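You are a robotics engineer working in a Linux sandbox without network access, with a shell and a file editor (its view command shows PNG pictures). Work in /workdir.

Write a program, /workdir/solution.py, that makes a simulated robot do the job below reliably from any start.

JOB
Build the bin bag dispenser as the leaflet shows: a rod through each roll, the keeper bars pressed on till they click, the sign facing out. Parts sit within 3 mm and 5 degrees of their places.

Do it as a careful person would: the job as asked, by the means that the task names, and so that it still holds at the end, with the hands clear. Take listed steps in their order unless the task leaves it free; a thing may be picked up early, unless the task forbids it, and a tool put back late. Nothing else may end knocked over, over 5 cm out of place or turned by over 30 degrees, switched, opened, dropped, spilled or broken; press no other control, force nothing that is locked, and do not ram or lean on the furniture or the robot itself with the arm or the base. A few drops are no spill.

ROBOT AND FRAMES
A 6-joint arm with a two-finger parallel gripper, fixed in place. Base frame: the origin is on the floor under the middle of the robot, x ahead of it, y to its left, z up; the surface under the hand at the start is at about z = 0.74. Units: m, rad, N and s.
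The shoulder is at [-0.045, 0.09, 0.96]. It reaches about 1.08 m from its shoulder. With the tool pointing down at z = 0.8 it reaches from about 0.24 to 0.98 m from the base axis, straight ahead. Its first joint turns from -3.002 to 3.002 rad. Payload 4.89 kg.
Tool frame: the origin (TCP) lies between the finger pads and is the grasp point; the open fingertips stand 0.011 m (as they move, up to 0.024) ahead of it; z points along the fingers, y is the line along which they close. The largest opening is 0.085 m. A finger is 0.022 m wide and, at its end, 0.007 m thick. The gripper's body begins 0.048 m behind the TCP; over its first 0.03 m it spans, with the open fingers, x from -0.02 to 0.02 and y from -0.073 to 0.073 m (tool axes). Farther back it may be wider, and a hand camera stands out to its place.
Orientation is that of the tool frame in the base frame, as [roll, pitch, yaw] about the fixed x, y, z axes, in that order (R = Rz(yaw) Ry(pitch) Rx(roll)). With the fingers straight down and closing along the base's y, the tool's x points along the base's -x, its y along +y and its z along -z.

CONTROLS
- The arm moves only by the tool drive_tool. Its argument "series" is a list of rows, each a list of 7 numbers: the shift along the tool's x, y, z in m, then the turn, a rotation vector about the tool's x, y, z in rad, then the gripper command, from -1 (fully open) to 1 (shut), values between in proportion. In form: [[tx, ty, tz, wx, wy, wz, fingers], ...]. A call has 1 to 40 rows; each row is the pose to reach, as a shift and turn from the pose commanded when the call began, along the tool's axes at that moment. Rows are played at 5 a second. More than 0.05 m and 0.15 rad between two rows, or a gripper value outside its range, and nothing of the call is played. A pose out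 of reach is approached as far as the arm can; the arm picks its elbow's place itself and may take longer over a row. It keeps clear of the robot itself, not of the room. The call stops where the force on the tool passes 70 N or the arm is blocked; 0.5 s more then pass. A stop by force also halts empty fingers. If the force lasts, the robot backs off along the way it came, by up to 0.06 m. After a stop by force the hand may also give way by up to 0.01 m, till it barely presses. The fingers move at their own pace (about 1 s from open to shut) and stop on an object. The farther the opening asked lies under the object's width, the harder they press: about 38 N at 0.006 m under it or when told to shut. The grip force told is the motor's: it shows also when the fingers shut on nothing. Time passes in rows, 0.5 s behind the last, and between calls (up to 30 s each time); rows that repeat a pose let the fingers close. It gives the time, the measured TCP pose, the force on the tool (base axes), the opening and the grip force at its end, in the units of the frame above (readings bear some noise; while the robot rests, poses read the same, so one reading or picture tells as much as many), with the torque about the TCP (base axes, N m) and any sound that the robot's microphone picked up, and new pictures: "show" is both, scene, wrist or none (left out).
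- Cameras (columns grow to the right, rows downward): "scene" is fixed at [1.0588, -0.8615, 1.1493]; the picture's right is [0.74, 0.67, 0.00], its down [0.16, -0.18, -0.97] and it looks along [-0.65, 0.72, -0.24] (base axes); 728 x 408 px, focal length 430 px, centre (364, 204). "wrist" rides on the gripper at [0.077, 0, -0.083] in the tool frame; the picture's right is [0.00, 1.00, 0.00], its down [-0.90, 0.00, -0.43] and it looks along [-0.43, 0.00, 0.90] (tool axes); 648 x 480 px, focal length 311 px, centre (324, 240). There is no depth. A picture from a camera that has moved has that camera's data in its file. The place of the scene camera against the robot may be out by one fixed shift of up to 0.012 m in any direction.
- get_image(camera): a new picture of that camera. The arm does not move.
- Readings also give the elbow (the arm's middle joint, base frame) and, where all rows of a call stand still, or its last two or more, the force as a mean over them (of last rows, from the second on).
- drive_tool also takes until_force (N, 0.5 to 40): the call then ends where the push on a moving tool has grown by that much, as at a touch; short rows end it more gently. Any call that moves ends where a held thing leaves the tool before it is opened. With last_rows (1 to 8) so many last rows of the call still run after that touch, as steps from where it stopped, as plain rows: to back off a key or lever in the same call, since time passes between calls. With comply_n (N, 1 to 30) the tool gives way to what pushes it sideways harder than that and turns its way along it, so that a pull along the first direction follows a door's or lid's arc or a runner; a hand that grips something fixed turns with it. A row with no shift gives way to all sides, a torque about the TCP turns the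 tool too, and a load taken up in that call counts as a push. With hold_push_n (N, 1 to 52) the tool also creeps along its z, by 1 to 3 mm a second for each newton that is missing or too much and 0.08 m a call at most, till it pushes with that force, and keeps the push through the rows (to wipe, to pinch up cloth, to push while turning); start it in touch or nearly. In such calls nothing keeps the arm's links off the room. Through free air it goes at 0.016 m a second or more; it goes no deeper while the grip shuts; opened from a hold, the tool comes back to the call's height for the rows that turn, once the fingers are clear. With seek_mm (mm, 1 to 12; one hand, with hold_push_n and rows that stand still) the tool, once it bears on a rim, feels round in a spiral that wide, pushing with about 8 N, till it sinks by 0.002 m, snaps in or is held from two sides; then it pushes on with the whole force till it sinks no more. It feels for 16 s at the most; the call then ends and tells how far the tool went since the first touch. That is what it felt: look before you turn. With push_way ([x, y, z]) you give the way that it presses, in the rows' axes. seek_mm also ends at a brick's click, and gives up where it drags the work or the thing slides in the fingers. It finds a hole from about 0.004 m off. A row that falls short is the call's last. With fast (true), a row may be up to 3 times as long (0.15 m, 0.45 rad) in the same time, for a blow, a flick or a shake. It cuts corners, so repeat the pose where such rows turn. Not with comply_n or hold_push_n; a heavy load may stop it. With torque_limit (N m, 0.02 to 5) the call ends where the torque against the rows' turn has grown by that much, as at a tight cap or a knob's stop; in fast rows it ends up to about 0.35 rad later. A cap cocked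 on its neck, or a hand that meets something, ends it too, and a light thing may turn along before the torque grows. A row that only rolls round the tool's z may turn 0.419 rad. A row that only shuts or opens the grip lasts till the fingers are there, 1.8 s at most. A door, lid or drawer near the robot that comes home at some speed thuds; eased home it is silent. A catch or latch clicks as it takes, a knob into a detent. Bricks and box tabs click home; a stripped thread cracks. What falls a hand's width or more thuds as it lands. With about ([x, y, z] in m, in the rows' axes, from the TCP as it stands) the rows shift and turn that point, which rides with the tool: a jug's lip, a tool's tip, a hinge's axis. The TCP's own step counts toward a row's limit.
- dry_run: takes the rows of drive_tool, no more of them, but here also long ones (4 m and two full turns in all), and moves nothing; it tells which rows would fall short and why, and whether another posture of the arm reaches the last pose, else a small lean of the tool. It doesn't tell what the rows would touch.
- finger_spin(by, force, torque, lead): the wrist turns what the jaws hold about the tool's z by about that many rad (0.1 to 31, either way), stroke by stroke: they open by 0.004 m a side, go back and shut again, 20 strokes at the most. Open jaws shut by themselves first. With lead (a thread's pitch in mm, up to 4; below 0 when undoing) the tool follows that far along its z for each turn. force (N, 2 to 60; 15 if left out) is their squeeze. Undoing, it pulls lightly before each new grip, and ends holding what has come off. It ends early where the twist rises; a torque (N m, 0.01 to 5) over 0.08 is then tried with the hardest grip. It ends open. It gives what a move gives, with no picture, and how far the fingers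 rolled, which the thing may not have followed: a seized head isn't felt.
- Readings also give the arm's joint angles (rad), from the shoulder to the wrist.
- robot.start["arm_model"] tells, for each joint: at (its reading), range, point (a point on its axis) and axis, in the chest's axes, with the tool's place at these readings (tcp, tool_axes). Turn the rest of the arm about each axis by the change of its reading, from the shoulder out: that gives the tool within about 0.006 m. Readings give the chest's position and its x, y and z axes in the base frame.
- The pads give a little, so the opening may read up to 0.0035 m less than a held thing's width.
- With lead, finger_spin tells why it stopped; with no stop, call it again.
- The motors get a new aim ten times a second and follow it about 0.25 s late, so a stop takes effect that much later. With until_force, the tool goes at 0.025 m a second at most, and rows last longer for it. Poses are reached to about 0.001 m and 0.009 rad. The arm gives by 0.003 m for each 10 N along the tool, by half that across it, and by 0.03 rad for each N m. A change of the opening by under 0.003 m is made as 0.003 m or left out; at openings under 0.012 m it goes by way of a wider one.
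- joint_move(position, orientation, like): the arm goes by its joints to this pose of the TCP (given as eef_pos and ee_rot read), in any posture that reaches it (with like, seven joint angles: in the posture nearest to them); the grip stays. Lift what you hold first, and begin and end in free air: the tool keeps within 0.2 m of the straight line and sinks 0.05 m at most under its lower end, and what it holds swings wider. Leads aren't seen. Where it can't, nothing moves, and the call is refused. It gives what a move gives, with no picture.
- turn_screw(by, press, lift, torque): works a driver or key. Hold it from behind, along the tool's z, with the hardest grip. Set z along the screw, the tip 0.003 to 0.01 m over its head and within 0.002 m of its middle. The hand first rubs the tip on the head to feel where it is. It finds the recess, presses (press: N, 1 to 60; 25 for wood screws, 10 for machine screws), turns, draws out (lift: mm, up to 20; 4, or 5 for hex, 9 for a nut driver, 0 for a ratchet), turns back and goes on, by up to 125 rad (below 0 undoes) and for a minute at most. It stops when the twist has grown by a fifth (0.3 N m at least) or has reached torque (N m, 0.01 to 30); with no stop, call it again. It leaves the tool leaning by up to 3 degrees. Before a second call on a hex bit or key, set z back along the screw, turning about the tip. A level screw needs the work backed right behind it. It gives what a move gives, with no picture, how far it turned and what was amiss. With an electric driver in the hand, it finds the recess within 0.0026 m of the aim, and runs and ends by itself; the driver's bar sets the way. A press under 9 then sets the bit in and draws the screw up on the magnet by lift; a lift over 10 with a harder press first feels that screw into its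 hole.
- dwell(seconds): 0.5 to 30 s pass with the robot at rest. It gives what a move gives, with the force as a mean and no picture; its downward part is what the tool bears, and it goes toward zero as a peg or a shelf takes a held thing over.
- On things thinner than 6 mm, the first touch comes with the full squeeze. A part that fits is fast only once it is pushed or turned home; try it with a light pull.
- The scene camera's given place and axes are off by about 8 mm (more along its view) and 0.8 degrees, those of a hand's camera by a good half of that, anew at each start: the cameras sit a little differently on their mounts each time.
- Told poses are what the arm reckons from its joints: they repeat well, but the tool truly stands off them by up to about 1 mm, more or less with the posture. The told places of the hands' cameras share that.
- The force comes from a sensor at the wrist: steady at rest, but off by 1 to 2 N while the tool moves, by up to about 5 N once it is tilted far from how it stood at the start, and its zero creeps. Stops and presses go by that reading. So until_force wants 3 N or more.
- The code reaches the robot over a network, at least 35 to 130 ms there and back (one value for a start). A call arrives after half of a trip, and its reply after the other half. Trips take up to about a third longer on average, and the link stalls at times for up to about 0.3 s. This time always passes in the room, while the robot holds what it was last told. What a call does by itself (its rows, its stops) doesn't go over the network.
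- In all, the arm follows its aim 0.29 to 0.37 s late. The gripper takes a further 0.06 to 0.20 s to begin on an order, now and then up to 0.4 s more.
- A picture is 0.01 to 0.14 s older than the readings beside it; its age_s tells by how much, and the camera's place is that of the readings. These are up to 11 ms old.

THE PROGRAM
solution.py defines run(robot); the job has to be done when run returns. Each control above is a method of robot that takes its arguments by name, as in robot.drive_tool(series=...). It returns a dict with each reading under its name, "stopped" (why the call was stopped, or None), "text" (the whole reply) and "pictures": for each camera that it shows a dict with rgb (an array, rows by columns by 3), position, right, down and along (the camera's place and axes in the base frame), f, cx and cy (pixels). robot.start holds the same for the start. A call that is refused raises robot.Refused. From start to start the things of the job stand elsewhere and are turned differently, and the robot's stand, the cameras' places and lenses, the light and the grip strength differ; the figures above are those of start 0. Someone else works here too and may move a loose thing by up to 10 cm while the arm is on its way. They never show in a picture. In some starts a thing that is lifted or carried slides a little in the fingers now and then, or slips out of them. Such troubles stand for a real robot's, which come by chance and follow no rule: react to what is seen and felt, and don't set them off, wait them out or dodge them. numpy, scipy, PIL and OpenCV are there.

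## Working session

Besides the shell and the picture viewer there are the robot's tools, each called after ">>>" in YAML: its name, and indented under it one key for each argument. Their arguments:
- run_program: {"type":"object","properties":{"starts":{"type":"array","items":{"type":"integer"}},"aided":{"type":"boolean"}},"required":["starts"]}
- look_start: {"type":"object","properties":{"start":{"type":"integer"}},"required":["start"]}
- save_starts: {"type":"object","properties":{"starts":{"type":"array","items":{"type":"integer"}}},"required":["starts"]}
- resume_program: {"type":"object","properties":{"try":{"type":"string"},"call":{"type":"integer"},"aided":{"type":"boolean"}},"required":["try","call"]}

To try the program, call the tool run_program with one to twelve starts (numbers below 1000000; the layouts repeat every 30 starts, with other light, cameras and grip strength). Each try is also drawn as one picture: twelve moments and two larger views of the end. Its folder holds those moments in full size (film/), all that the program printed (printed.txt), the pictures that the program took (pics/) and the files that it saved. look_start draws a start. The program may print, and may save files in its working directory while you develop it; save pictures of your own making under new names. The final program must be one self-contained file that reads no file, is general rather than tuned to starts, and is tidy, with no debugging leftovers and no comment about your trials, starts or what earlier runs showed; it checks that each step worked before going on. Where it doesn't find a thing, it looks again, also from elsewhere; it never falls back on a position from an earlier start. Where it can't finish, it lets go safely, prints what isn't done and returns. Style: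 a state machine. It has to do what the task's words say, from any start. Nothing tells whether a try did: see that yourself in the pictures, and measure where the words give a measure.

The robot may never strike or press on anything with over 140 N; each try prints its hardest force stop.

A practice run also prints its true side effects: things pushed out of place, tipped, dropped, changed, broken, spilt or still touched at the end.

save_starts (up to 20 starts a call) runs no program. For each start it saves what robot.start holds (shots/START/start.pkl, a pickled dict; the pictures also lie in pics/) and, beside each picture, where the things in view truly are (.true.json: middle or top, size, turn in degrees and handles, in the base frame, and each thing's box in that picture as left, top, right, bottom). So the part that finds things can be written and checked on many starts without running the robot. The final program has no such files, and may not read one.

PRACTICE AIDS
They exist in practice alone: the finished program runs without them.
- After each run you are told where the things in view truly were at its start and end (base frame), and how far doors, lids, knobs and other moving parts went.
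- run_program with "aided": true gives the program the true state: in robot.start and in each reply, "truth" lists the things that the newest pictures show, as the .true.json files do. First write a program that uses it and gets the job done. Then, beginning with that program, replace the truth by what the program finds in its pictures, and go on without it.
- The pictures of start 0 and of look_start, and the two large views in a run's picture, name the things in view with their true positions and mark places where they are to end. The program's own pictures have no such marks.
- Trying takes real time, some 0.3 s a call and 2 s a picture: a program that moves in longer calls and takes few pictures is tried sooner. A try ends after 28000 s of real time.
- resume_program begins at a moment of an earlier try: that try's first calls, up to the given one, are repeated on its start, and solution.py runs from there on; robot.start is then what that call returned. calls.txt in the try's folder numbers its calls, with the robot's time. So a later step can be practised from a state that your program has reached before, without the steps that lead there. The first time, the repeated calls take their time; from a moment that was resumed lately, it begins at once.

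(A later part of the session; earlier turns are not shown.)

View /workdir/v/a.png

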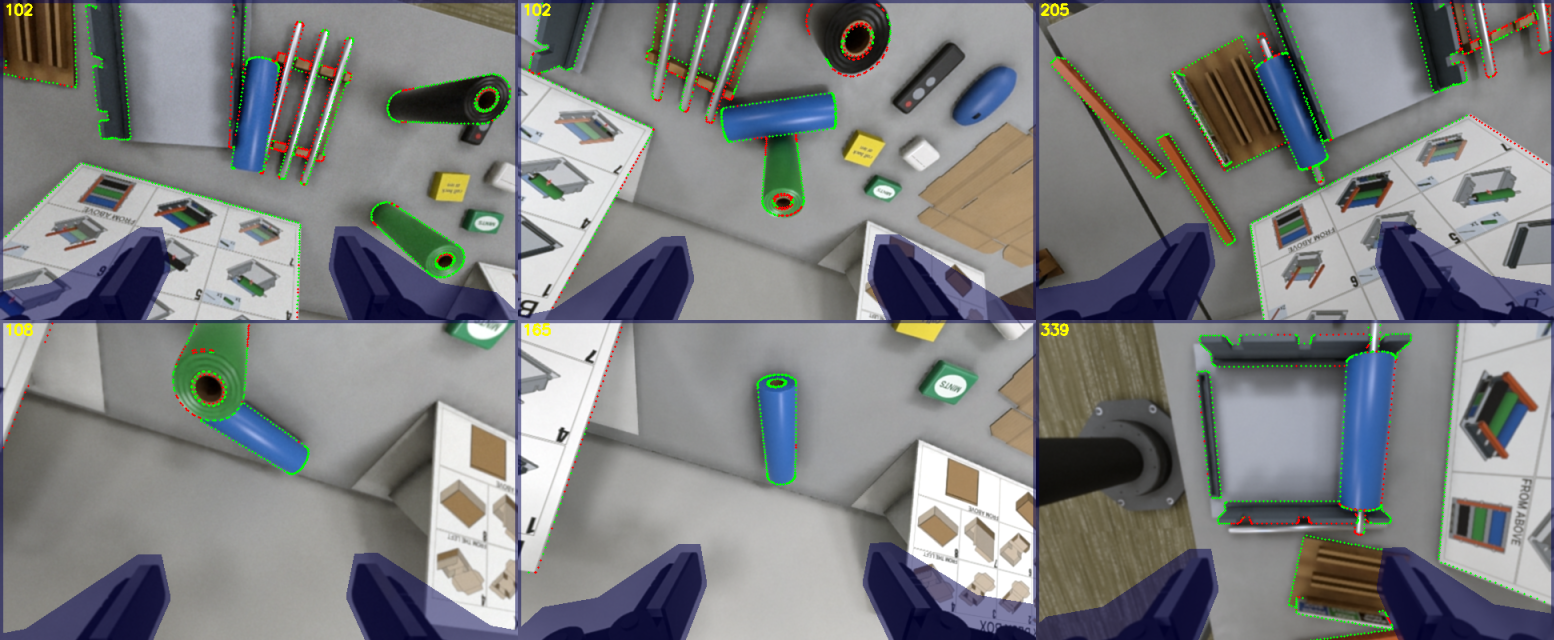

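```bash
cd /workdir && cat src/h_job.py
```

```text
# ---------------------------------------------------------------- the job

class State(Enum):
    SURVEY = "find the parts"
    PLATE = "stand a side plate in its channel"
    LAY = "lay a roll in the rack"
    THREAD = "thread a rod into the roll"
    CENTRE = "push the rod through the roll"
    HANG = "hang the roll in its notches"
    TRIM = "centre the hung roll and its rod"
    KEEPER = "press a keeper bar on"
    SIGN = "stand the sign in its slot"
    UPEND = "stand a fallen part on its end"
    SHELVE = "put the sign back in the rack"
    INSPECT = "check the dispenser"
    RECOVER = "get clear and look again"
    END = "end"


class Job(Worker):
    """The state machine. Each state does one step, checks it, and returns the state that follows."""

    ATTEMPTS = 7
    NUDGES = (0, 0), (0, 0), (0.0018, 0), (-0.0018, 0), (0, 0.0018), (0, -0.0018)

    def __init__(self, robot):
        super().__init__(robot)
        self.done = self.bench.done
        self.surveyed = False
        self.kept = None         # a part that has stayed in the hand through one setback

    def run(self):
        handlers = {State.SURVEY: self.survey, State.PLATE: self.fit_plate, State.LAY: self.lay_roll,
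                    State.THREAD: self.thread_rod, State.CENTRE: self.centre_rod, State.HANG: self.hang_roll,
                    State.TRIM: self.trim_roll, State.KEEPER: self.press_keeper, State.SIGN: self.fit_sign,
                    State.UPEND: self.upend, State.SHELVE: self.shelve, State.INSPECT: self.inspect,
                    State.RECOVER: self.recover}
        visits, state = Counter(), self.next_state()
        while state is not State.END:
            step = state, len(self.done)
            visits[step] += 1
            if visits[step] > self.ATTEMPTS * (2 if state is State.RECOVER else 1):
                break
            try:
                state = handlers[state]()
            except Setback as setback:
                print(f"Setback while trying to {state.value}: {setback}.")
                state = State.RECOVER
        self.finish()

    def next_state(self):
        """The leaflet's first step that is not done."""
        bench = self.bench
        if not self.surveyed:
            return State.SURVEY
        if self.first_open(bench.plates):
            return State.PLATE
        if roll := self.first_open(bench.rolls):
            rod = self.rod_in(roll)
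            if rod and roll.carrier is bench.base:
                return State.TRIM
            if rod and abs(rod.local.p[1]) < 0.002 and not rod.tumbled:
                return State.HANG
            if roll.carrier is not bench.rack or abs(roll.local.p[1]) > 0.045 and not self.pilot.load:
                return State.LAY
            return State.CENTRE if rod else State.THREAD
        if self.first_open(bench.keepers):
            return State.KEEPER
        return State.INSPECT if bench.sign in self.done else State.SIGN

    def first_open(self, parts):
        return next((part for part in parts if part not in self.done), None)

    def rod_in(self, roll):
        return next((rod for rod in self.bench.rods if rod.carrier is roll and not rod.lost), None)

    # ------------------------------------------------------------ survey

    def survey(self):
        bench, pilot = self.bench, self.pilot
        for azimuths, middle, reach in ((FAN, FAN_MIDDLE, FAN_REACH), (WIDE_FAN, (0.15, 0.0), 1.0)):
            shots = self.scan(azimuths)
            pilot.camera.learn_grey([picture for picture, _ in shots])
            bench.front = front_edge(self.views(shots))
            if bench.find(self.views(shots), bench.base, middle, reach, slack=3.0):
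                self.calibrate(shots)
                views = self.views(shots)
                for thing in bench.parts:
                    if thing.lost or thing is bench.base:
                        bench.find(views, thing, middle, reach)
                bench.calibrate(views, WIDE[1:], View.of_fingers(shots, pilot.camera))
            if not any(thing.lost for thing in bench.parts if thing is not bench.leaflet):
                self.surveyed = True
                return self.next_state()
        raise Setback("not seen: " + ", ".join(thing.name for thing in bench.parts if thing.lost))

    def calibrate(self, shots):
        """Adds pictures of the base from several sides, and finds from them how the camera sits on its mount."""
        bench, pilot, found = self.bench, self.pilot, self.bench.base.pose
        centre = bench.base.centre
        poses = [pilot.aimed_at(centre, distance, heading_of(centre) + swing, lean)
                 for swing, distance, lean in ((1.5, 0.40, 0.0), (0.0, 0.38, 0.25), (-1.5, 0.40, -0.25), (-2.5, 0.42, -0.1))]
        shots += self.shots_from([pose.at_height(max(pose.p[2], TABLE_Z + 0.3)) for pose in poses])
        views = self.views(shots)
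        for fingers in (View.of_fingers(shots, pilot.camera), None):
            bench.calibrate(views, (20, 14, 11) + WIDE, fingers)
            if sum(bench.borne_out([view], bench.base) for view in views[-4:]) >= 3:
                pilot.camera.mask_margin = 3
                return
            pilot.camera.error, bench.base.pose = Pose(), found
        raise Setback("the pictures of the base do not agree")

    # ------------------------------------------------------------ side plates, keeper bars and the sign

    def free_channels(self):
        taken = [np.sign(plate.local.p[0]) for plate in self.bench.plates if plate in self.done]
        return [side * CHANNEL_X for side in BOTH_WAYS if side not in taken]

    def bare_plate(self):
        bench = self.bench
        return next(p for p in bench.plates if not any(k.carrier is p for k in bench.keepers if k in self.done))

    def places(self, part):
        """The (cost, pose) pairs of where a flat part may end."""
        base = self.bench.base.pose
        if part is self.bench.sign:
            return [(0, base @ flat(0, SIGN_SLOT_Y, FLOOR, math.pi / 2))]
        if part in self.bench.plates:
            poses = [base @ flat(x, 0, FLOOR) for x in self.free_channels()]
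        else:
            plate = self.bare_plate().pose
            poses = [Pose(plate @ (0, 0, PLATE_H - KEEPER_SKIRT), upright(plate).R)]
        return [(0, turned_round(pose, way)) for pose, way in product(poses, BOTH_WAYS)]

    def edge_grip(self, part, places):
        """The least trouble with which a flat part goes from its upper edge to one of the places, and that grip."""
        aside, depth = {"side plate": (0.036, 0.022), "keeper bar": (0.036, 0.0115), "sign": (0.0, 0.013)}[part.name]
        top, grips = part.pose @ Pose((0, 0, part.shape.hi[2])), []
        for way, lean, end in product(BOTH_WAYS, np.arange(-4, 5) * 0.15, (-1, 1)[:1 + bool(aside)]):
            pose = straddle(top, end * way * aside, depth - 0.008 * abs(lean), part.width, way, lean)
            cost = 3 * max(abs(lean), math.acos(np.clip(-pose.R[2, 2], -1, 1))) + 3 * (end > 0)
            grips.append((cost, Grip(pose, part.width + 0.016)))
        return self.best_grip(part, grips, lambda in_hand: self.choose_place(in_hand, places, part.width + 0.01, [part])[0])

    def fetch_flat(self, part):
        """Takes a flat part by its upper edge; tells whether it can be had so."""
        if self.pilot.load:
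            return abs(part.local.R[1, 0]) > 0.9 and part.local.R[2, 2] < 0
        if part is self.bench.sign:
            if abs(part.pose.R[2, 0]) > 0.4:
                return False
            self.read_sign()
        elif part in self.bench.keepers and part.tumbled:
            self.read_keeper(part)
        else:
            self.locate(part)
        _, grip = self.edge_grip(part, self.places(part))
        if grip:
            self.take(part, grip)
        return grip is not None

    def insert(self, holder, places, entry, force):
        """Pushes the held part down into or onto its holder, which it enters by `entry`."""
        arm, part = self.arm, self.pilot.load
        opening, heights = self.spanned(part) + 0.01, (entry + 0.1, entry + 0.012)
        tight = part is self.bench.sign and holder is self.bench.base
        for across, along in self.NUDGES:
            place = self.bring(holder, places, opening, heights) @ part.local
            aim = place.moved(across * place.R[:, 0] + along * np.cross(UP, place.R[:, 0]))
            if not tight:
                arm.move(raised(aim @ part.local.inv(), entry + 0.004))
            if not tight or self.hook_in(aim, entry):
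                arm.sounds.clear()
                arm.feel(raised(aim @ part.local.inv(), -0.01 - 0.0003 * force), force, 0.0025)
                if self.clicked() or self.is_down(place, entry):
                    self.let_go(holder, opening, place)
                    return
            arm.move(raised(arm.aim, entry + 0.003), 0.008)
            heights = heights[-1:]
        raise Setback(f"the {part.name} does not go home")

    def hook_in(self, place, entry):
        """Dips a corner of the held sign into its slot, feels for the floor and the slot's end, and lowers the rest.

        Tells whether both were felt, and then takes from them how the sign sits in the fingers.
        """
        arm, sign = self.arm, self.bench.sign
        side = -math.copysign(1, sign.local.R[0, 1])
        corner = Pose((0, side * SIGN_HALF, 0))

        def dipped(inset, height, dip=0.12):
            return place @ corner @ Pose((across, -side * inset, height), turn((-side * dip, 0, 0))) @ (sign.local @ corner).inv()

        def reached():
            return ((place @ corner).inv() @ arm.aim @ sign.local @ corner).p * (1, -side, 1)

        rim = entry
        for across in vec(0, 1, -1, 2, -2, 0) * 0.0008:
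            arm.move(dipped(0.008, entry + 0.012), 0.01)
            if arm.feel(dipped(0.008, -0.006), 4, 0.002):
                return False
            if (floor := reached()[2]) < rim - 0.005:
                break
            rim = max(rim, floor)
        else:
            return False
        arm.move(dipped(0.008, floor + 0.002), rest=0)
        if arm.feel(dipped(-0.008, floor + 0.002), 3.5, 0.0008):
            return False
        end = reached()[1] - 0.0006
        arm.feel(dipped(end, floor + 0.002, 0), 8, 0.0015)
        sign.local = dipped(end, floor, 0).inv() @ place
        return True

    def is_down(self, place, entry):
        """Tells whether the held part has sunk to its place, both by the hand's height and as it is seen."""
        part = self.pilot.load
        view = self.pilot.look()
        middle = (part.centre - place @ part.shape.middle)[2]
        self.measure_load(view)
        return middle < 0.36 * entry and (part.pose @ part.shape.corners - place @ part.shape.corners)[:, 2].max() < 0.55 * entry

    def clicked(self):
        return any(word in sound for sound in self.arm.sounds for word in ("snap", "click"))

    def seated(self, part):
        """Looks at a flat part on the base from the side, and tells whether all of it is in the nearest of its places."""
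        bench = self.bench
        face = self.near_face(part) if part in bench.plates else -part.pose.R[:, 0]
        view, before = self.locate(part, heading_of(-face), 0.3, face), part.local
        fit([view], bench.scene, [Freedom(part, SUNK, Pose(part.centre, part.pose.R))], WIDE)
        if part.local.p[2] < FLOOR - 0.001:
            part.local = before
        corners = part.pose @ part.shape.corners
        off, place = min(((np.abs(corners - place @ part.shape.corners).max(), place) for _, place in self.places(part)),
                         key=lambda entry: entry[0])
        if off < 0.0035 and bench.borne_out([view], part):
            part.pose = place
            self.done.add(part)
        return part in self.done

    def fit_plate(self):
        base, plate = self.bench.base, self.first_open(self.bench.plates)
        if plate.carrier is not base or not self.seated(plate):
            if not self.fetch_flat(plate):
                return State.UPEND
            self.insert(base, lambda: self.places(plate), CHANNEL_TOP - FLOOR, 14)
        return self.next_state()

    def press_keeper(self):
        keeper, plate = self.first_open(self.bench.keepers), self.bare_plate()
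        if not self.pilot.load:
            self.locate(self.bench.base)
        if not self.fetch_flat(keeper):
            return State.UPEND
        self.insert(plate, lambda: self.places(keeper), KEEPER_SKIRT, 30)
        for along in (0, 0.07, -0.07):
            if not self.clicked():
                self.push_down(keeper, along, 35)
        if not self.clicked():
            raise Setback("the keeper bar did not click")
        self.done.add(keeper)
        return self.next_state()

    def read_keeper(self, keeper):
        """Locates a keeper bar that has tumbled and finds its groove; if none shows, it lies on it."""
        def merit(pose):
            keeper.pose = pose
            return max(0.2 * pose.R[2, 2], *(view.groove(keeper, self.bench.scene) for view in views))

        across = upright(keeper.pose)
        views = [self.locate(keeper, across.yaw, 0.26, way * across.R[:, 0]) for way in BOTH_WAYS]
        keeper.pose = max([keeper.flipped(0, quarter * math.pi / 2, 0) for quarter in range(4)], key=merit)
        keeper.tumbled = False

    def push_down(self, part, along, force):
        """Presses on the top of a part with the shut fingertips."""
        top = part.pose @ Pose((0, 0, part.shape.hi[2]))
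        _, pose = cheapest([(0, straddle(top, along, 0, 0, way)) for way in BOTH_WAYS],
                           lambda pose: self.pilot.trouble([pose, raised(pose, 0.03)], 0, [part]))
        if pose is None:
            raise Setback(f"there is no room to press on the {part.name}")
        self.pilot.travel(self.above(pose, 0.03), 0.0)
        self.arm.move(raised(pose, 0.012))
        self.arm.feel(raised(pose, -0.006 - 0.0003 * force), force, 0.0025)
        self.withdraw()

    def fit_sign(self):
        base, sign = self.bench.base, self.bench.sign
        if sign.carrier is base and sign.tumbled:
            self.read_sign()
        if sign.carrier is not base or not self.seated(sign):
            if not self.fetch_flat(sign):
                return State.SHELVE if sign.on_end and not self.pilot.load else State.UPEND
            self.insert(base, lambda: self.places(sign), SIGN_SLOT_TOP - FLOOR, 12)
        return self.next_state()

    def read_sign(self):
        """Locates the sign and makes sure on which of its faces, and which way up, its print is."""
        sign = self.bench.sign
        for _ in range(2):
            view = self.locate(sign, heading_of(sign.pose.R[:, 0]), 0.3, -sign.pose.R[:, 0])
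            for _ in range(2):
                if view.blue_field(sign, self.bench.scene) > 0.08:
                    sign.tumbled = False
                    return
                sign.pose = sign.flipped(math.pi, 0, 0)
            sign.pose = sign.flipped(0, 0, math.pi)
< truncated lines 311-377 >
        if grip is None:
            return State.UPEND
        self.take(sign, grip)
        self.insert(bench.rack, self.shelves, RIB_TOP - RACK_FLOOR, 5)
        sign.put_on(bench.astray)
        return self.next_state()

    # ------------------------------------------------------------ rolls and rods

    def roll_grips(self, roll, opening, depth):
        """Slanting grips near the top of a standing roll, or grips from above on a lying one."""
        if not roll.on_end:
            return [(3 * abs(lean) + 3 * abs(tilt),
                     Grip(straddle(upright(roll.pose), 0, depth, roll.width, way, lean, tilt), opening))
                    for way, lean, tilt in product(BOTH_WAYS, (0, 0.2, -0.2, 0.4, -0.4), (0, 0.35, -0.35))]
        frame = Pose(roll.centre, STANDING.R)
        return [(3 * abs(lean - 0.72) + 0.3 * (way < 0) + 40 * (0.032 - below),
                 Grip(straddle(frame, below - ROLL_HALF, 0.014, roll.width, way, way * lean, tilt), opening))
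                for way, lean, below, tilt in product(BOTH_WAYS, (0.6, 0.72, 0.85, 1.0), (0.032, 0.022),
                                                      np.radians(np.arange(0, 360, 10)))]

    @staticmethod
    def towards_hand(in_hand):
        """A round part's pose in the hand, turned about its own axis so that its z axis is on the hand's side."""
        return upright(in_hand, -UP)

    def fetch_roll(self, roll, places, openings, depth):
        """Takes a roll with a grip that suits the places; `openings` are those for taking it and for letting go."""
        @lru_cache(None)
        def onward(key):
            in_hand = Pose(key[:3], np.reshape(key[3:], (3, 3)))
            return self.choose_place(in_hand, places(), openings[1], self.bench.group(roll))[0]

        def key_of(in_hand):
            pose = self.towards_hand(in_hand)
            return tuple(np.r_[pose.p, pose.R.ravel()].round(3) + 0.0)

        self.take(roll, self.choose_grip(roll, self.roll_grips(roll, openings[0], depth), lambda p: onward(key_of(p))))

    def lay_roll(self):
        bench, arm, roll = self.bench, self.arm, self.first_open(self.bench.rolls)

        def cradled(shift):
            return bench.rack.pose @ flat(-RACK_PITCH / 2, shift, CRADLE_Z)

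        def places():
            return [(2 * abs(tilt) + costs[shift], turned_round(tilted(cradled(shift), tilt), way))
                    for way, tilt, shift in product(BOTH_WAYS, (0, 0.25, -0.25, 0.5, -0.5), costs)]

        costs = {shift: 30 * abs(shift) + min(self.choose_hold(roll, cradled(shift))[0], 20)
                 for shift in (0, 0.02, -0.02, 0.035, -0.035)}
        if not self.pilot.load:
            self.locate(roll, distance=0.4)
            self.fetch_roll(roll, places, (0.07, 0.062), 0.012)
        roll.local = self.towards_hand(roll.local)
        goal = self.bring(bench.rack, places, 0.062, (0.14,))
        self.pilot.travel(self.above(goal, 0.035))
        arm.feel(raised(goal, -0.008), 4.5)
        self.pilot.track()
        lying = bench.rack.pose.inv() @ roll.pose
        self.let_go(bench.rack, 0.062, turned_round(cradled(lying.p[1]), lying.R[1, 1]))
        self.locate(roll)
        return self.next_state()

    @staticmethod
    def stroke_length(in_hand):
        """How far a rod that is held so goes into a roll before the fingers come near that."""
        return ROD_HALF + in_hand.p[0] / in_hand.R[0, 1] - 0.019

    def choose_stroke(self, lying, in_hand, ignore):
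        """The side and tilt from which the held rod goes best into a roll that is lying at this pose.

        Returns the trouble and a frame in the roll's mouth whose y axis points into the bore.
        """
        def trouble(mouth):
            poses = [mouth @ Pose((0, depth - ROD_HALF, 0)) @ in_hand.inv()
                     for depth in np.linspace(-0.02, self.stroke_length(in_hand), 4)]
            return self.pilot.trouble(poses + [raised(poses[0], 0.04), raised(poses[-1], 0.03)], 0.02, ignore)

        mouths = []
        for way in BOTH_WAYS:
            mouth = turned_round(upright(lying), way) @ Pose((0, -ROLL_HALF, 0))
            might_tip = abs((self.bench.rack.pose.inv() @ mouth.p)[1]) > 0.108
            risk = 5 * might_tip + self.bench.over_edge(mouth @ (0, -ROD_HALF, 0))
            mouths += [(risk + 1.5 * abs(tilt), tilted(mouth, tilt)) for tilt in np.radians(np.arange(-70, 71, 10))]
        return cheapest(mouths, trouble)

    def choose_hold(self, roll, lying):
        """The trouble of threading such a roll, and how far behind the rod's middle and at what lean to hold it then.

        The hand leans so that its camera sees the bore.
        """
        def trouble(hold):
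            in_hand = straddle(Pose(), -hold[0], 0.008, 2 * ROD_R, 1, hold[1]).inv()
            return self.choose_stroke(lying, in_hand, self.bench.group(roll))[0]

        return cheapest([(60 * (0.036 - behind) + 5 * (0.52 - lean), (behind, lean))
                         for behind, lean in product((0.036, 0.021), (0.52, 0.44))], trouble)

    def fetch_rod(self, roll):
        bench = self.bench
        rods = [rod for rod in bench.rods if rod.known and not rod.threaded]
        rods.sort(key=lambda rod: rod.carrier is not bench.astray)
        if not rods:
            raise Setback("there is no rod to be had")
        self.locate(bench.root(rods[0]))
        behind, lean = self.choose_hold(roll, roll.pose)[1] or (0.021, 0.44)

        def trouble(choice):
            rod, grip = choice
            return self.pilot.trouble([raised(grip.pose, height) for height in (0, 0.03, HOVER)], grip.opening, [rod])

        choices = [(2 * abs(tilt) + 250 * (0.01 - depth) + 6 * (depth < 0.004),
                    (rod, Grip(straddle(upright(rod.pose), -way * behind, depth, rod.width, way, lean, tilt), 0.022)))
                   for rod, way, depth, tilt in product(rods, BOTH_WAYS, (0.01, 0.008, 0.006, 0.004, 0.002),
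                                                        (0, 0.12, -0.12, 0.35, -0.35, 0.6, -0.6))
                   if bench.root(rod) is bench.root(rods[0])]
        _, choice = cheapest(choices, trouble)
        if choice is None:
            raise Setback("there is no room to take a rod")
        self.take(*choice)

    def thread_rod(self):
        bench, arm, roll = self.bench, self.arm, self.first_open(self.bench.rolls)
        if not self.pilot.load:
            self.fetch_rod(roll)
        rod = self.pilot.load
        rod.local = self.towards_hand(turned_round(rod.local, -rod.local.R[0, 1]))
        self.locate(roll)
        _, mouth = self.choose_stroke(roll.pose, rod.local, [roll, rod])
        if mouth is None:
            raise Setback("there is no room to thread the rod")

        def inside(depth):
            return mouth @ Pose((0, depth - ROD_HALF, 0)) @ rod.local.inv()

        self.pilot.travel(inside(-0.02))
        for depth in (-0.014, -0.008):
            arm.move(inside(depth))
            view = self.look()
            self.measure_load(view)
        if evidence([view], bench.scene, roll).colour < 0.4:
            raise Setback(f"the {roll.name} is not in front of the rod")
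        arm.move(inside(-0.005))
        rod.berths[1:] = [(roll, roll.pose.inv() @ upright(Pose(roll.centre, mouth.R)) @ Pose((0, 0, -ROLL_SAG)))]
        for depth in (0.025, 0.06):
            if not arm.feel(inside(depth), 6) or self.pushed_along(roll, (depth - 0.004) * mouth.R[:, 1]):
                arm.move(inside(-0.02), 0.01)
                raise Setback("the rod missed the bore")
        depth = self.stroke_length(rod.local)
        goal = inside(depth)
        arm.feel(goal, 8)
        rod.put_on(roll, upright(mouth).moved(arm.aim.p - goal.p) @ Pose((0, depth - ROD_HALF, -ROLL_SAG)))
        rod.tumbled = False
        arm.grip(0.022)
        self.withdraw()
        return self.next_state()

    def pushed_along(self, roll, shift):
        """Tells whether a new view shows the roll shifted by so much, rather than where it was."""
        pushed = self.pilot.look().favour(roll, self.bench.scene, roll.pose.moved(shift)) > 0.7
        roll.pose = roll.pose.moved(pushed * shift)
        return pushed

    def centre_rod(self):
        """Pushes the rod to the middle of its roll; from both ends if it is not known how far it sticks out."""
        roll = self.first_open(self.bench.rolls)
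        rod = self.rod_in(roll)
        first = math.copysign(1, rod.local.p[1])
        self.locate(roll)
        for side in (first, -first)[:1 + rod.tumbled]:
            if not self.push_rod(rod, upright(turned_round(roll.pose, side)) @ Pose((0, 0, -ROLL_SAG))):
                raise Setback("there is no room to push the rod")
            pushed = rod.pose
            self.locate(roll)
            rod.pose = pushed
        rod.tumbled = False
        return self.next_state()

    def push_rod(self, rod, centred):
        """Pushes a rod, with the edge of the shut fingers, till its end towards +y is no farther out than at this pose.

        Tells whether there was room for that.
        """
        arm, pilot = self.arm, self.pilot

        def touching(offset, way, tilt):
            return straddle(centred, ROD_HALF + FINGER_HALF + offset, 0.012, 0, way, 0, tilt)

        def trouble(stroke):
            start = touching(*stroke)
            return pilot.trouble([start, raised(start, 0.04), touching(0, *stroke[1:])], 0, [rod])

        out = max((centred.inv() @ rod.centre)[1], 0)
        margins = (0.06, 0.04, 0.025, 0.012) if rod.tumbled else (0.025, 0.012) if out > 0.005 else (0.012, 0.007)
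        _, stroke = cheapest([(2 * abs(tilt) + (way < 0) - 100 * margin, (out + margin, way, tilt))
                              for margin, way, tilt in product(margins, BOTH_WAYS, (0, 0.3, -0.3, 0.6, -0.6))], trouble)
        if stroke is None:
            return False
        pilot.travel(self.above(touching(*stroke), 0.04), 0.0)
        if not arm.feel(touching(*stroke), 4):
            rod.pose, rod.tumbled = centred @ Pose((0, stroke[0], 0)), True
            raise Setback("the rod sticks out farther than was thought")
        free = arm.feel(touching(0, *stroke[1:]), 8)
        rod.pose = centred @ Pose((0, (centred.inv() @ arm.pose.p)[1] - ROD_HALF - FINGER_HALF, 0))
        arm.move(arm.aim.moved(0.008 * centred.R[:, 1]), rest=0)
        self.withdraw()
        if not free:
            raise Setback("the rod does not slide")
        return True

    def hung(self, roll):
        """The pose of a roll that hangs in its place."""
        return self.bench.base.pose @ flat(0, NOTCH_PITCH * (1 - self.bench.rolls.index(roll)), ROD_Z - ROLL_SAG, math.pi / 2)

    def hang_roll(self):
        bench, arm, roll = self.bench, self.arm, self.first_open(self.bench.rolls)
        rod = self.rod_in(roll)

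        def places():
            return [(0, turned_round(self.hung(roll), way)) for way in BOTH_WAYS]

        if not self.pilot.load:
            self.locate(roll)
            self.fetch_roll(roll, places, (0.062, 0.058), 0.009)
        roll.local, rod.pose = self.towards_hand(roll.local), rod.pose
        clear = PLATE_H - NOTCH_FLOOR + 2 * ROLL_SAG
        goal = self.bring(bench.base, places, 0.058, (clear + 0.1, clear + 0.04))
        arm.move(raised(goal, clear + 0.005))
        if not arm.feel(raised(goal, ROLL_SAG + 0.001), 5):
            raise Setback("the rod does not go into its notches")
        if arm.feel(raised(goal, -0.008), 4, 0.002):
            bench.lose(rod)
            raise Setback(f"there is no rod in the {roll.name}")
        place = goal @ roll.local
        self.let_go(bench.base, 0.058, place)
        rod.pose = place @ Pose((0, 0, ROLL_SAG))
        self.done.discard(rod)
        return self.next_state()

    def trim_roll(self):
        """Evens the ends of a hung rod, and slides its roll along it if that is not in the middle then."""
        bench, roll = self.bench, self.first_open(self.bench.rolls)
        rod = self.rod_in(roll)
        if rod not in self.done:
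            self.locate(bench.base)
            for side in BOTH_WAYS:
                self.push_rod(rod, turned_round(self.hung(roll), side) @ Pose((0, 0, ROLL_SAG)))
            self.done.add(rod)
        facing = bench.base.pose.yaw + math.pi / 2
        self.locate(roll, facing if abs(wrap(facing - heading_of(roll.centre))) < 2 else facing + math.pi)
        if abs(roll.local.p[0]) < 0.0016:
            self.done.add(roll)
        else:
            shift = -roll.local.p[0] * bench.base.pose.R[:, 0]
            self.grasp(roll, self.choose_grip(roll, self.roll_grips(roll, 0.06, 0.006), lambda in_hand: 0))
            lifted = raised(self.arm.aim, ROLL_SAG)
            self.arm.follow([lifted, lifted.moved(shift), lifted.moved(shift), self.arm.aim.moved(shift)])
            self.arm.grip(0.058)
            self.withdraw()
            roll.pose = roll.pose.moved(shift)
        rod.pose = self.hung(roll) @ Pose((0, 0, ROLL_SAG))
        return self.next_state()

    # ------------------------------------------------------------ checking, recovering and ending

    def inspect(self):
        bench = self.bench
        views = [self.locate(bench.base, bench.base.pose.yaw + swing) for swing in (math.pi / 2, 0)]
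        for part in self.done - set(bench.rods):
            if evidence(views, bench.scene, part, slack=2.0).sides < 0.45:
                self.done.discard(part)
        return State.END

    def recover(self):
        """Draws the hand back, sets down a part that it cannot go on with, and looks for what is lost."""
        bench, arm, load = self.bench, self.arm, self.pilot.load
        if load and not self.holds(load):
            self.pilot.track()
            bench.lose(load)
        if not self.pilot.load and arm.asked == 0:
            arm.grip(min(arm.opening + 0.01, Arm.FULL_OPENING))
        if arm.pose.p[2] < TABLE_Z + 0.18:
            self.withdraw()
        if self.pilot.load and (load is self.kept or not bench.confirm_held(self.pilot.look(), load)):
            self.put_back()
        self.kept = self.pilot.load
        for thing in bench.parts if self.surveyed else ():
            if thing.lost and thing is not bench.leaflet:
                self.seek(thing)
        return self.next_state()

    def finish(self):
        """Leaves the hand empty, open and high up, and says what is not done."""
        bench, pilot = self.bench, self.pilot
        try:
            if pilot.load and self.holds(pilot.load):
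                self.put_back()
            pilot.travel(pilot.kinematics.drawn_in(self.arm.aim.at_height(TABLE_Z + 0.35)), Arm.FULL_OPENING)
        except Setback as setback:
            print(f"The hand is not clear: {setback}.")
        missing = [part.name for part in (*bench.plates, *bench.rolls, *bench.keepers, bench.sign) if part not in self.done]
        print("Not done: " + ", ".join(missing) + "." if missing else "The dispenser is built.")


def run(robot):
    Job(robot).run()
```

```bash
cd /workdir && sed -n 305,382p src/h_job.py; cat src/g_worker.py
```

```text
            for _ in range(2):
                if view.blue_field(sign, self.bench.scene) > 0.08:
                    sign.tumbled = False
                    return
                sign.pose = sign.flipped(math.pi, 0, 0)
            sign.pose = sign.flipped(0, 0, math.pi)
        raise Setback("the print on the sign cannot be made out")

    # ------------------------------------------------------------ flat parts that have fallen over

    @staticmethod
    def end_grips(part):
        """Leaning grips towards an end of a flat part, across whichever of its faces the fingers can get at."""
        grips = []
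        for quarter, way, lean, aside, bite in product(range(4), BOTH_WAYS, (0.6, 0.45, 0.3, -0.6), (0.036, 0.054),
                                                       (0.014, 0.009, 0.0052, 0.004, 0.0032)):
            frame = tilted(Pose(part.centre, part.pose.R), quarter * math.pi / 2)
            width, height = 2 * part.shape.half[[2, 0] if quarter % 2 else [0, 2]]
            pose = straddle(frame @ Pose((0, 0, height / 2 - bite + 0.0115 * math.sin(abs(lean)))),
                            -np.sign(lean) * way * aside, 0, width, way, lean)
            cost = 2 * abs(lean - 0.55) + 20 * aside + 1500 * max(0, 0.006 - bite) - 100 * bite + 3 * (1 - frame.R[2, 2])
            grips.append((cost, Grip(pose, width + 0.013)))
        return grips

    def stands(self, part):
        """Where a flat part can stand on its end and then be taken by its upper edge.

        Returns the holder, how far the part enters it, and (cost, pose on the holder) pairs.
        """
        bench, before, stands = self.bench, part.local, []
        onward = self.shelves() if part is bench.sign else self.places(part)
        if part in bench.plates:
            holder, slots, floor, top = bench.base, self.free_channels(), FLOOR, CHANNEL_TOP
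        else:
            holder, floor, top = bench.rack, RACK_FLOOR, RIB_TOP
            slots = (-RACK_PITCH, 0) if part is bench.sign else (-RACK_PITCH / 2,)
        for x, yaw, way in product(slots, np.arange(0, 4, 1 if part in bench.keepers else 2) * math.pi / 2, BOTH_WAYS):
            stand = flat(x, 0, floor + part.shape.hi[1], yaw) @ Pose(R=turn((way * math.pi / 2, 0, 0)))
            stand, troubles = stand @ Pose(-part.shape.middle), []
            part.pose = holder.pose @ stand
            for _ in range(1 + (part is bench.sign)):
                troubles.append(min(self.edge_grip(part, onward)[0], 30))
                part.pose = part.flipped(0, math.pi, 0)
            stands.append((sum(troubles), stand))
        part.local = before
        return holder, top - floor, stands

    def upend(self):
        """Stands a flat part on its end, where the fingers can change their grip for one on its upper edge."""
        bench = self.bench
        part = self.first_open([*bench.plates, *bench.keepers, bench.sign])
        holder, entry, stands = self.stands(part)

        def places():
            return [(cost, holder.pose @ stand) for cost, stand in stands]

        def onward(in_hand):
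            return self.choose_place(in_hand, places(), part.width_along(in_hand.R[1]) + 0.01, [part])[0]

        if not self.pilot.load:
            self.take(part, self.choose_grip(part, self.end_grips(part), onward))
        self.insert(holder, places, entry, 10 if part in bench.plates else 5)
        part.put_on(bench.astray)
        return self.next_state()

    def shelves(self):
        return [(0, turned_round(self.bench.rack.pose @ flat(x, 0, RACK_FLOOR), way))
                for x, way in product((-RACK_PITCH, 0), BOTH_WAYS)]

    def shelve(self):
        """Turns the sign from its end onto its lower edge, as its slot has no room for a hand that leans."""
        bench, sign = self.bench, self.bench.sign
        _, grip = self.edge_grip(sign, self.shelves())
        if grip is None:
            return State.UPEND
        self.take(sign, grip)
        self.insert(bench.rack, self.shelves, RIB_TOP - RACK_FLOOR, 5)
        sign.put_on(bench.astray)


# ---------------------------------------------------------------- handling parts

Grip = namedtuple("Grip", "pose opening")

HOVER = 0.06
FAN, WIDE_FAN = (5, 30, 55, 80), (-70, -45, -20, 5, 30, 55, 80, 105, 130)
FAN_MIDDLE, FAN_REACH = (0.42, 0.45), 0.62


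def near(a, b):
    return np.linalg.norm(a.p - b.p) < 0.008 and abs(a.R[:, 1] @ b.R[:, 1]) > 0.998


class Worker:
    """Finds, takes, carries and lets go of parts."""

    def __init__(self, robot):
        self.bench = Bench()
        self.pilot = Pilot(robot, self.bench)
        self.arm = self.pilot.arm

    # ------------------------------------------------------------ looking

    def scan(self, azimuths):
        """Pictures of the table from two rings of places round the robot."""
        poses = [Pose(level(azimuth) * radius + UP * (TABLE_Z + rise), hand_axes(azimuth, lean))
                 for way, radius, rise, lean in ((1, 0.54, 0.45, -0.15), (-1, 0.74, 0.42, 0.3))
                 for azimuth in np.radians(azimuths[::way])]
        return self.shots_from(poses)

    def shots_from(self, poses):
        return [(self.arm.picture(), self.arm.opening) for _ in self.pilot.tour(map(self.pilot.kinematics.drawn_in, poses))]

    def views(self, shots):
        return [View(picture, opening, self.pilot.camera) for picture, opening in shots]

    def seek(self, thing):
        """Looks for a lost thing round its last place, then all over the table."""
        find = self.bench.find_again if thing.width else self.bench.find
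        centre = thing.centre
        for distance, reach in ((0.4, 0.22), (0.52, 0.4)):
            views = [self.pilot.look() for _ in self.pilot.tour(self.pilot.ring(centre, distance))]
            if len(views) > 1 and find(views, thing, centre, reach):
                return
        find(self.views(self.scan(FAN)), thing, FAN_MIDDLE, FAN_REACH)

    def look(self):
        """A new view; gives up the step if it shows that something on the table has been moved."""
        view = self.pilot.look()
        gone = self.bench.gone(view)
        for thing in gone:
            self.bench.lose(thing)
        if gone:
            raise Setback("no longer in its place: " + ", ".join(thing.name for thing in gone))
        return view

    def locate(self, part, heading=None, distance=0.34, side=None):
        """Looks at a part from above and takes its place from the view, which it returns."""
        bench = self.bench
        if not part.known:
            raise Setback(f"the {part.name} has not been found")
        if side is None and part.on_end and not part.round:
            side = self.near_face(part)
        chain = dict.fromkeys([bench.root(part), part])
        missing, facing = None, heading_of(part.centre) if heading is None else heading
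        for _ in islice(self.pilot.tour(self.pilot.viewpoints(part, distance, facing, side)), 2):
            view = self.look()
            missing = next((p for p in chain if not bench.confirm([view], p)), None)
            if missing is None:
                return view
        if missing is None:
            raise Setback(f"there is no way to look at the {part.name}")
        bench.lose(missing)
        raise Setback(f"the {missing.name} is not where it was")

    def near_face(self, part):
        """The normal of the face that a flat part turns to the robot."""
        return part.pose.R[:, 0] * math.copysign(1, (vec(0.3, 0.3, 1.0) - part.centre) @ part.pose.R[:, 0])

    # ------------------------------------------------------------ taking

    def best_grip(self, part, grips, onward):
        """The grip that is easiest both to take and, by `onward(part in hand)`, to go on with, after its trouble."""
        def trouble(grip):
            in_hand, group = grip.pose.inv() @ part.pose, self.bench.group(part)
            own = self.pilot.trouble([raised(grip.pose, height) for height in (0, 0.015, 0.03)], grip.opening, group)
            if own < math.inf:
                own = max(own, self.pilot.trouble([grip.pose], part.width_along(in_hand.R[1]), group))
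            return own + onward(in_hand) if own < math.inf else own

        return cheapest([(cost, grip) for cost, grip in grips if grip.pose.R[2, 2] < -0.25], trouble)

    def choose_grip(self, part, grips, onward):
        _, grip = self.best_grip(part, grips, onward)
        if grip is None:
            raise Setback(f"there is no room to take the {part.name}")
        return grip

    def above(self, pose, height):
        return self.pilot.kinematics.drawn_in(raised(pose, height))

    def hover(self, part, grip):
        """Brings the open hand over a part, and makes sure that the part has not been moved meanwhile."""
        bench, located = self.bench, part.pose
        for second_try in (False, True):
            self.pilot.travel(self.above(grip.pose, HOVER), grip.opening)
            view = self.look()
            root = bench.root(part)
            sharp = bench.confirm([view], root) if root in bench.rods else bench.confirm_as_one(view, root)
            seen = evidence([view], bench.scene, part, slack=4.0)
            if seen.colour > 0.5 and (second_try or sharp and seen.sides > 0.4) and near(part.pose, located):
                return
            self.locate(part)
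            if not near(part.pose, located):
                break
        raise Setback(f"the {part.name} is not under the hand")

    def grasp(self, part, grip):
        """Comes down on a part that has been located and shuts the fingers on it."""
        arm, on_part = self.arm, part.pose.inv() @ grip.pose
        self.hover(part, grip)
        goal = grip.pose.moved((part.pose @ on_part).p - grip.pose.p) if part.round else part.pose @ on_part
        arm.move(raised(goal, 0.03))
        if not arm.feel(goal, 7):
            self.pilot.mishaps.append(goal)
            raise Setback(f"the fingers met something on the way down to the {part.name}")
        arm.grip(0.0)
        self.pilot.track()
        if not self.holds(part):
            raise Setback(f"the fingers did not shut on the {part.name}")

    def take(self, part, grip):
        self.grasp(part, grip)
        part.berths = [(part.carrier, part.local)]
        part.put_on(self.bench.hand)
        part.local = self.squared(part)
        self.withdraw()
        self.measure_load(self.pilot.look())

    @staticmethod
    def squared(part):
        """The pose of a part in the hand once the pads have lined it up between them."""
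        R, middle = part.local.R, part.shape.middle
        grip_point = vec(middle[0], part.local.inv().p[1], middle[2])
        for axis in [1] if part.round else np.argsort(np.abs(R[1]))[:2]:
            R = turn(np.cross(R[:, axis], unit(R[:, axis] * (1, 0, 1)))) @ R
        return Pose((part.local @ grip_point) * (1, 0, 1) - R @ grip_point, R)

    def spanned(self, part):
        """The width of a part between the pads."""
        return part.width_along(self.bench.hand.pose.R[:, 1] @ part.pose.R)

    def holds(self, part):
        return -0.0036 < self.arm.opening - self.spanned(part) < 0.003

    def measure_load(self, view):
        """Takes from the view how the held part sits in the fingers."""
        part = self.pilot.load
        if not self.holds(part):
            raise Setback(f"the {part.name} has slipped out")
        if not self.bench.confirm_held(view, part):
            raise Setback(f"the {part.name} sits askew in the fingers")

    # ------------------------------------------------------------ putting down

    def choose_place(self, in_hand, places, opening, ignore):
        """Of (cost, pose) pairs for a held part, the one that is easiest for the hand, with its trouble."""
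        def trouble(place):
            tool = place @ in_hand.inv()
            return self.pilot.trouble([tool, raised(tool, 0.015), raised(tool, 0.035)], opening, ignore)

        return cheapest(places, trouble)

    def bring(self, holder, places, opening, heights):
        """Brings the held part over its place on the holder, looking at both from each of the heights.

        `places` gives the (cost, pose) pairs to choose from. Returns the tool pose that puts the part there.
        """
        bench, part, root = self.bench, self.pilot.load, self.bench.root(holder)
        for _ in range(3):
            _, place = self.choose_place(part.local, places(), opening, bench.group(part))
            if place is None or not holder.known:
                raise Setback(f"there is no room to put the {part.name} down")
            on_holder = holder.pose.inv() @ place
            part.berths[1:] = [(holder, on_holder)]
            for height in heights:
                self.pilot.travel(self.above(holder.pose @ on_holder @ part.local.inv(), height))
                view, before = self.pilot.look(), holder.centre
                self.measure_load(view)
                if not bench.confirm_as_one(view, root) or np.linalg.norm(holder.centre - before) > 0.01:
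                    self.locate(root)
                    break
            else:
                return holder.pose @ on_holder @ part.local.inv()
        raise Setback(f"the {holder.name} cannot be made out under the {part.name}")

    def let_go(self, carrier, opening, pose=None):
        """Opens the fingers and draws them clear; the part is then on the carrier."""
        self.pilot.track()
        self.pilot.load.put_on(carrier, pose)
        self.arm.grip(opening)
        self.withdraw()

    def withdraw(self):
        here = self.arm.aim
        self.arm.move(raised(here, 0.03), 0.012, rest=0)
        self.arm.move(self.above(here, HOVER))
        self.pilot.track()

    def put_back(self):
        """Sets the held part down by feel where it was taken from; where it then lies has to be seen."""
        part = self.pilot.load
        (carrier, local), opening = part.berths[0], self.spanned(part) + 0.01
        tilts = np.radians(np.arange(0, 360, 15)) if part.round else [0]
        places = [(0, tilted(carrier.pose @ local, tilt)) for tilt in tilts]
        _, place = self.choose_place(part.local, places, opening, self.bench.group(part))
        goal = (place or carrier.pose @ local) @ part.local.inv()
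        self.pilot.travel(self.above(goal, 0.05))
        self.arm.feel(raised(goal, -0.004), 5)
        self.let_go(carrier, opening, carrier.pose @ local)
        self.bench.lose(part)
```

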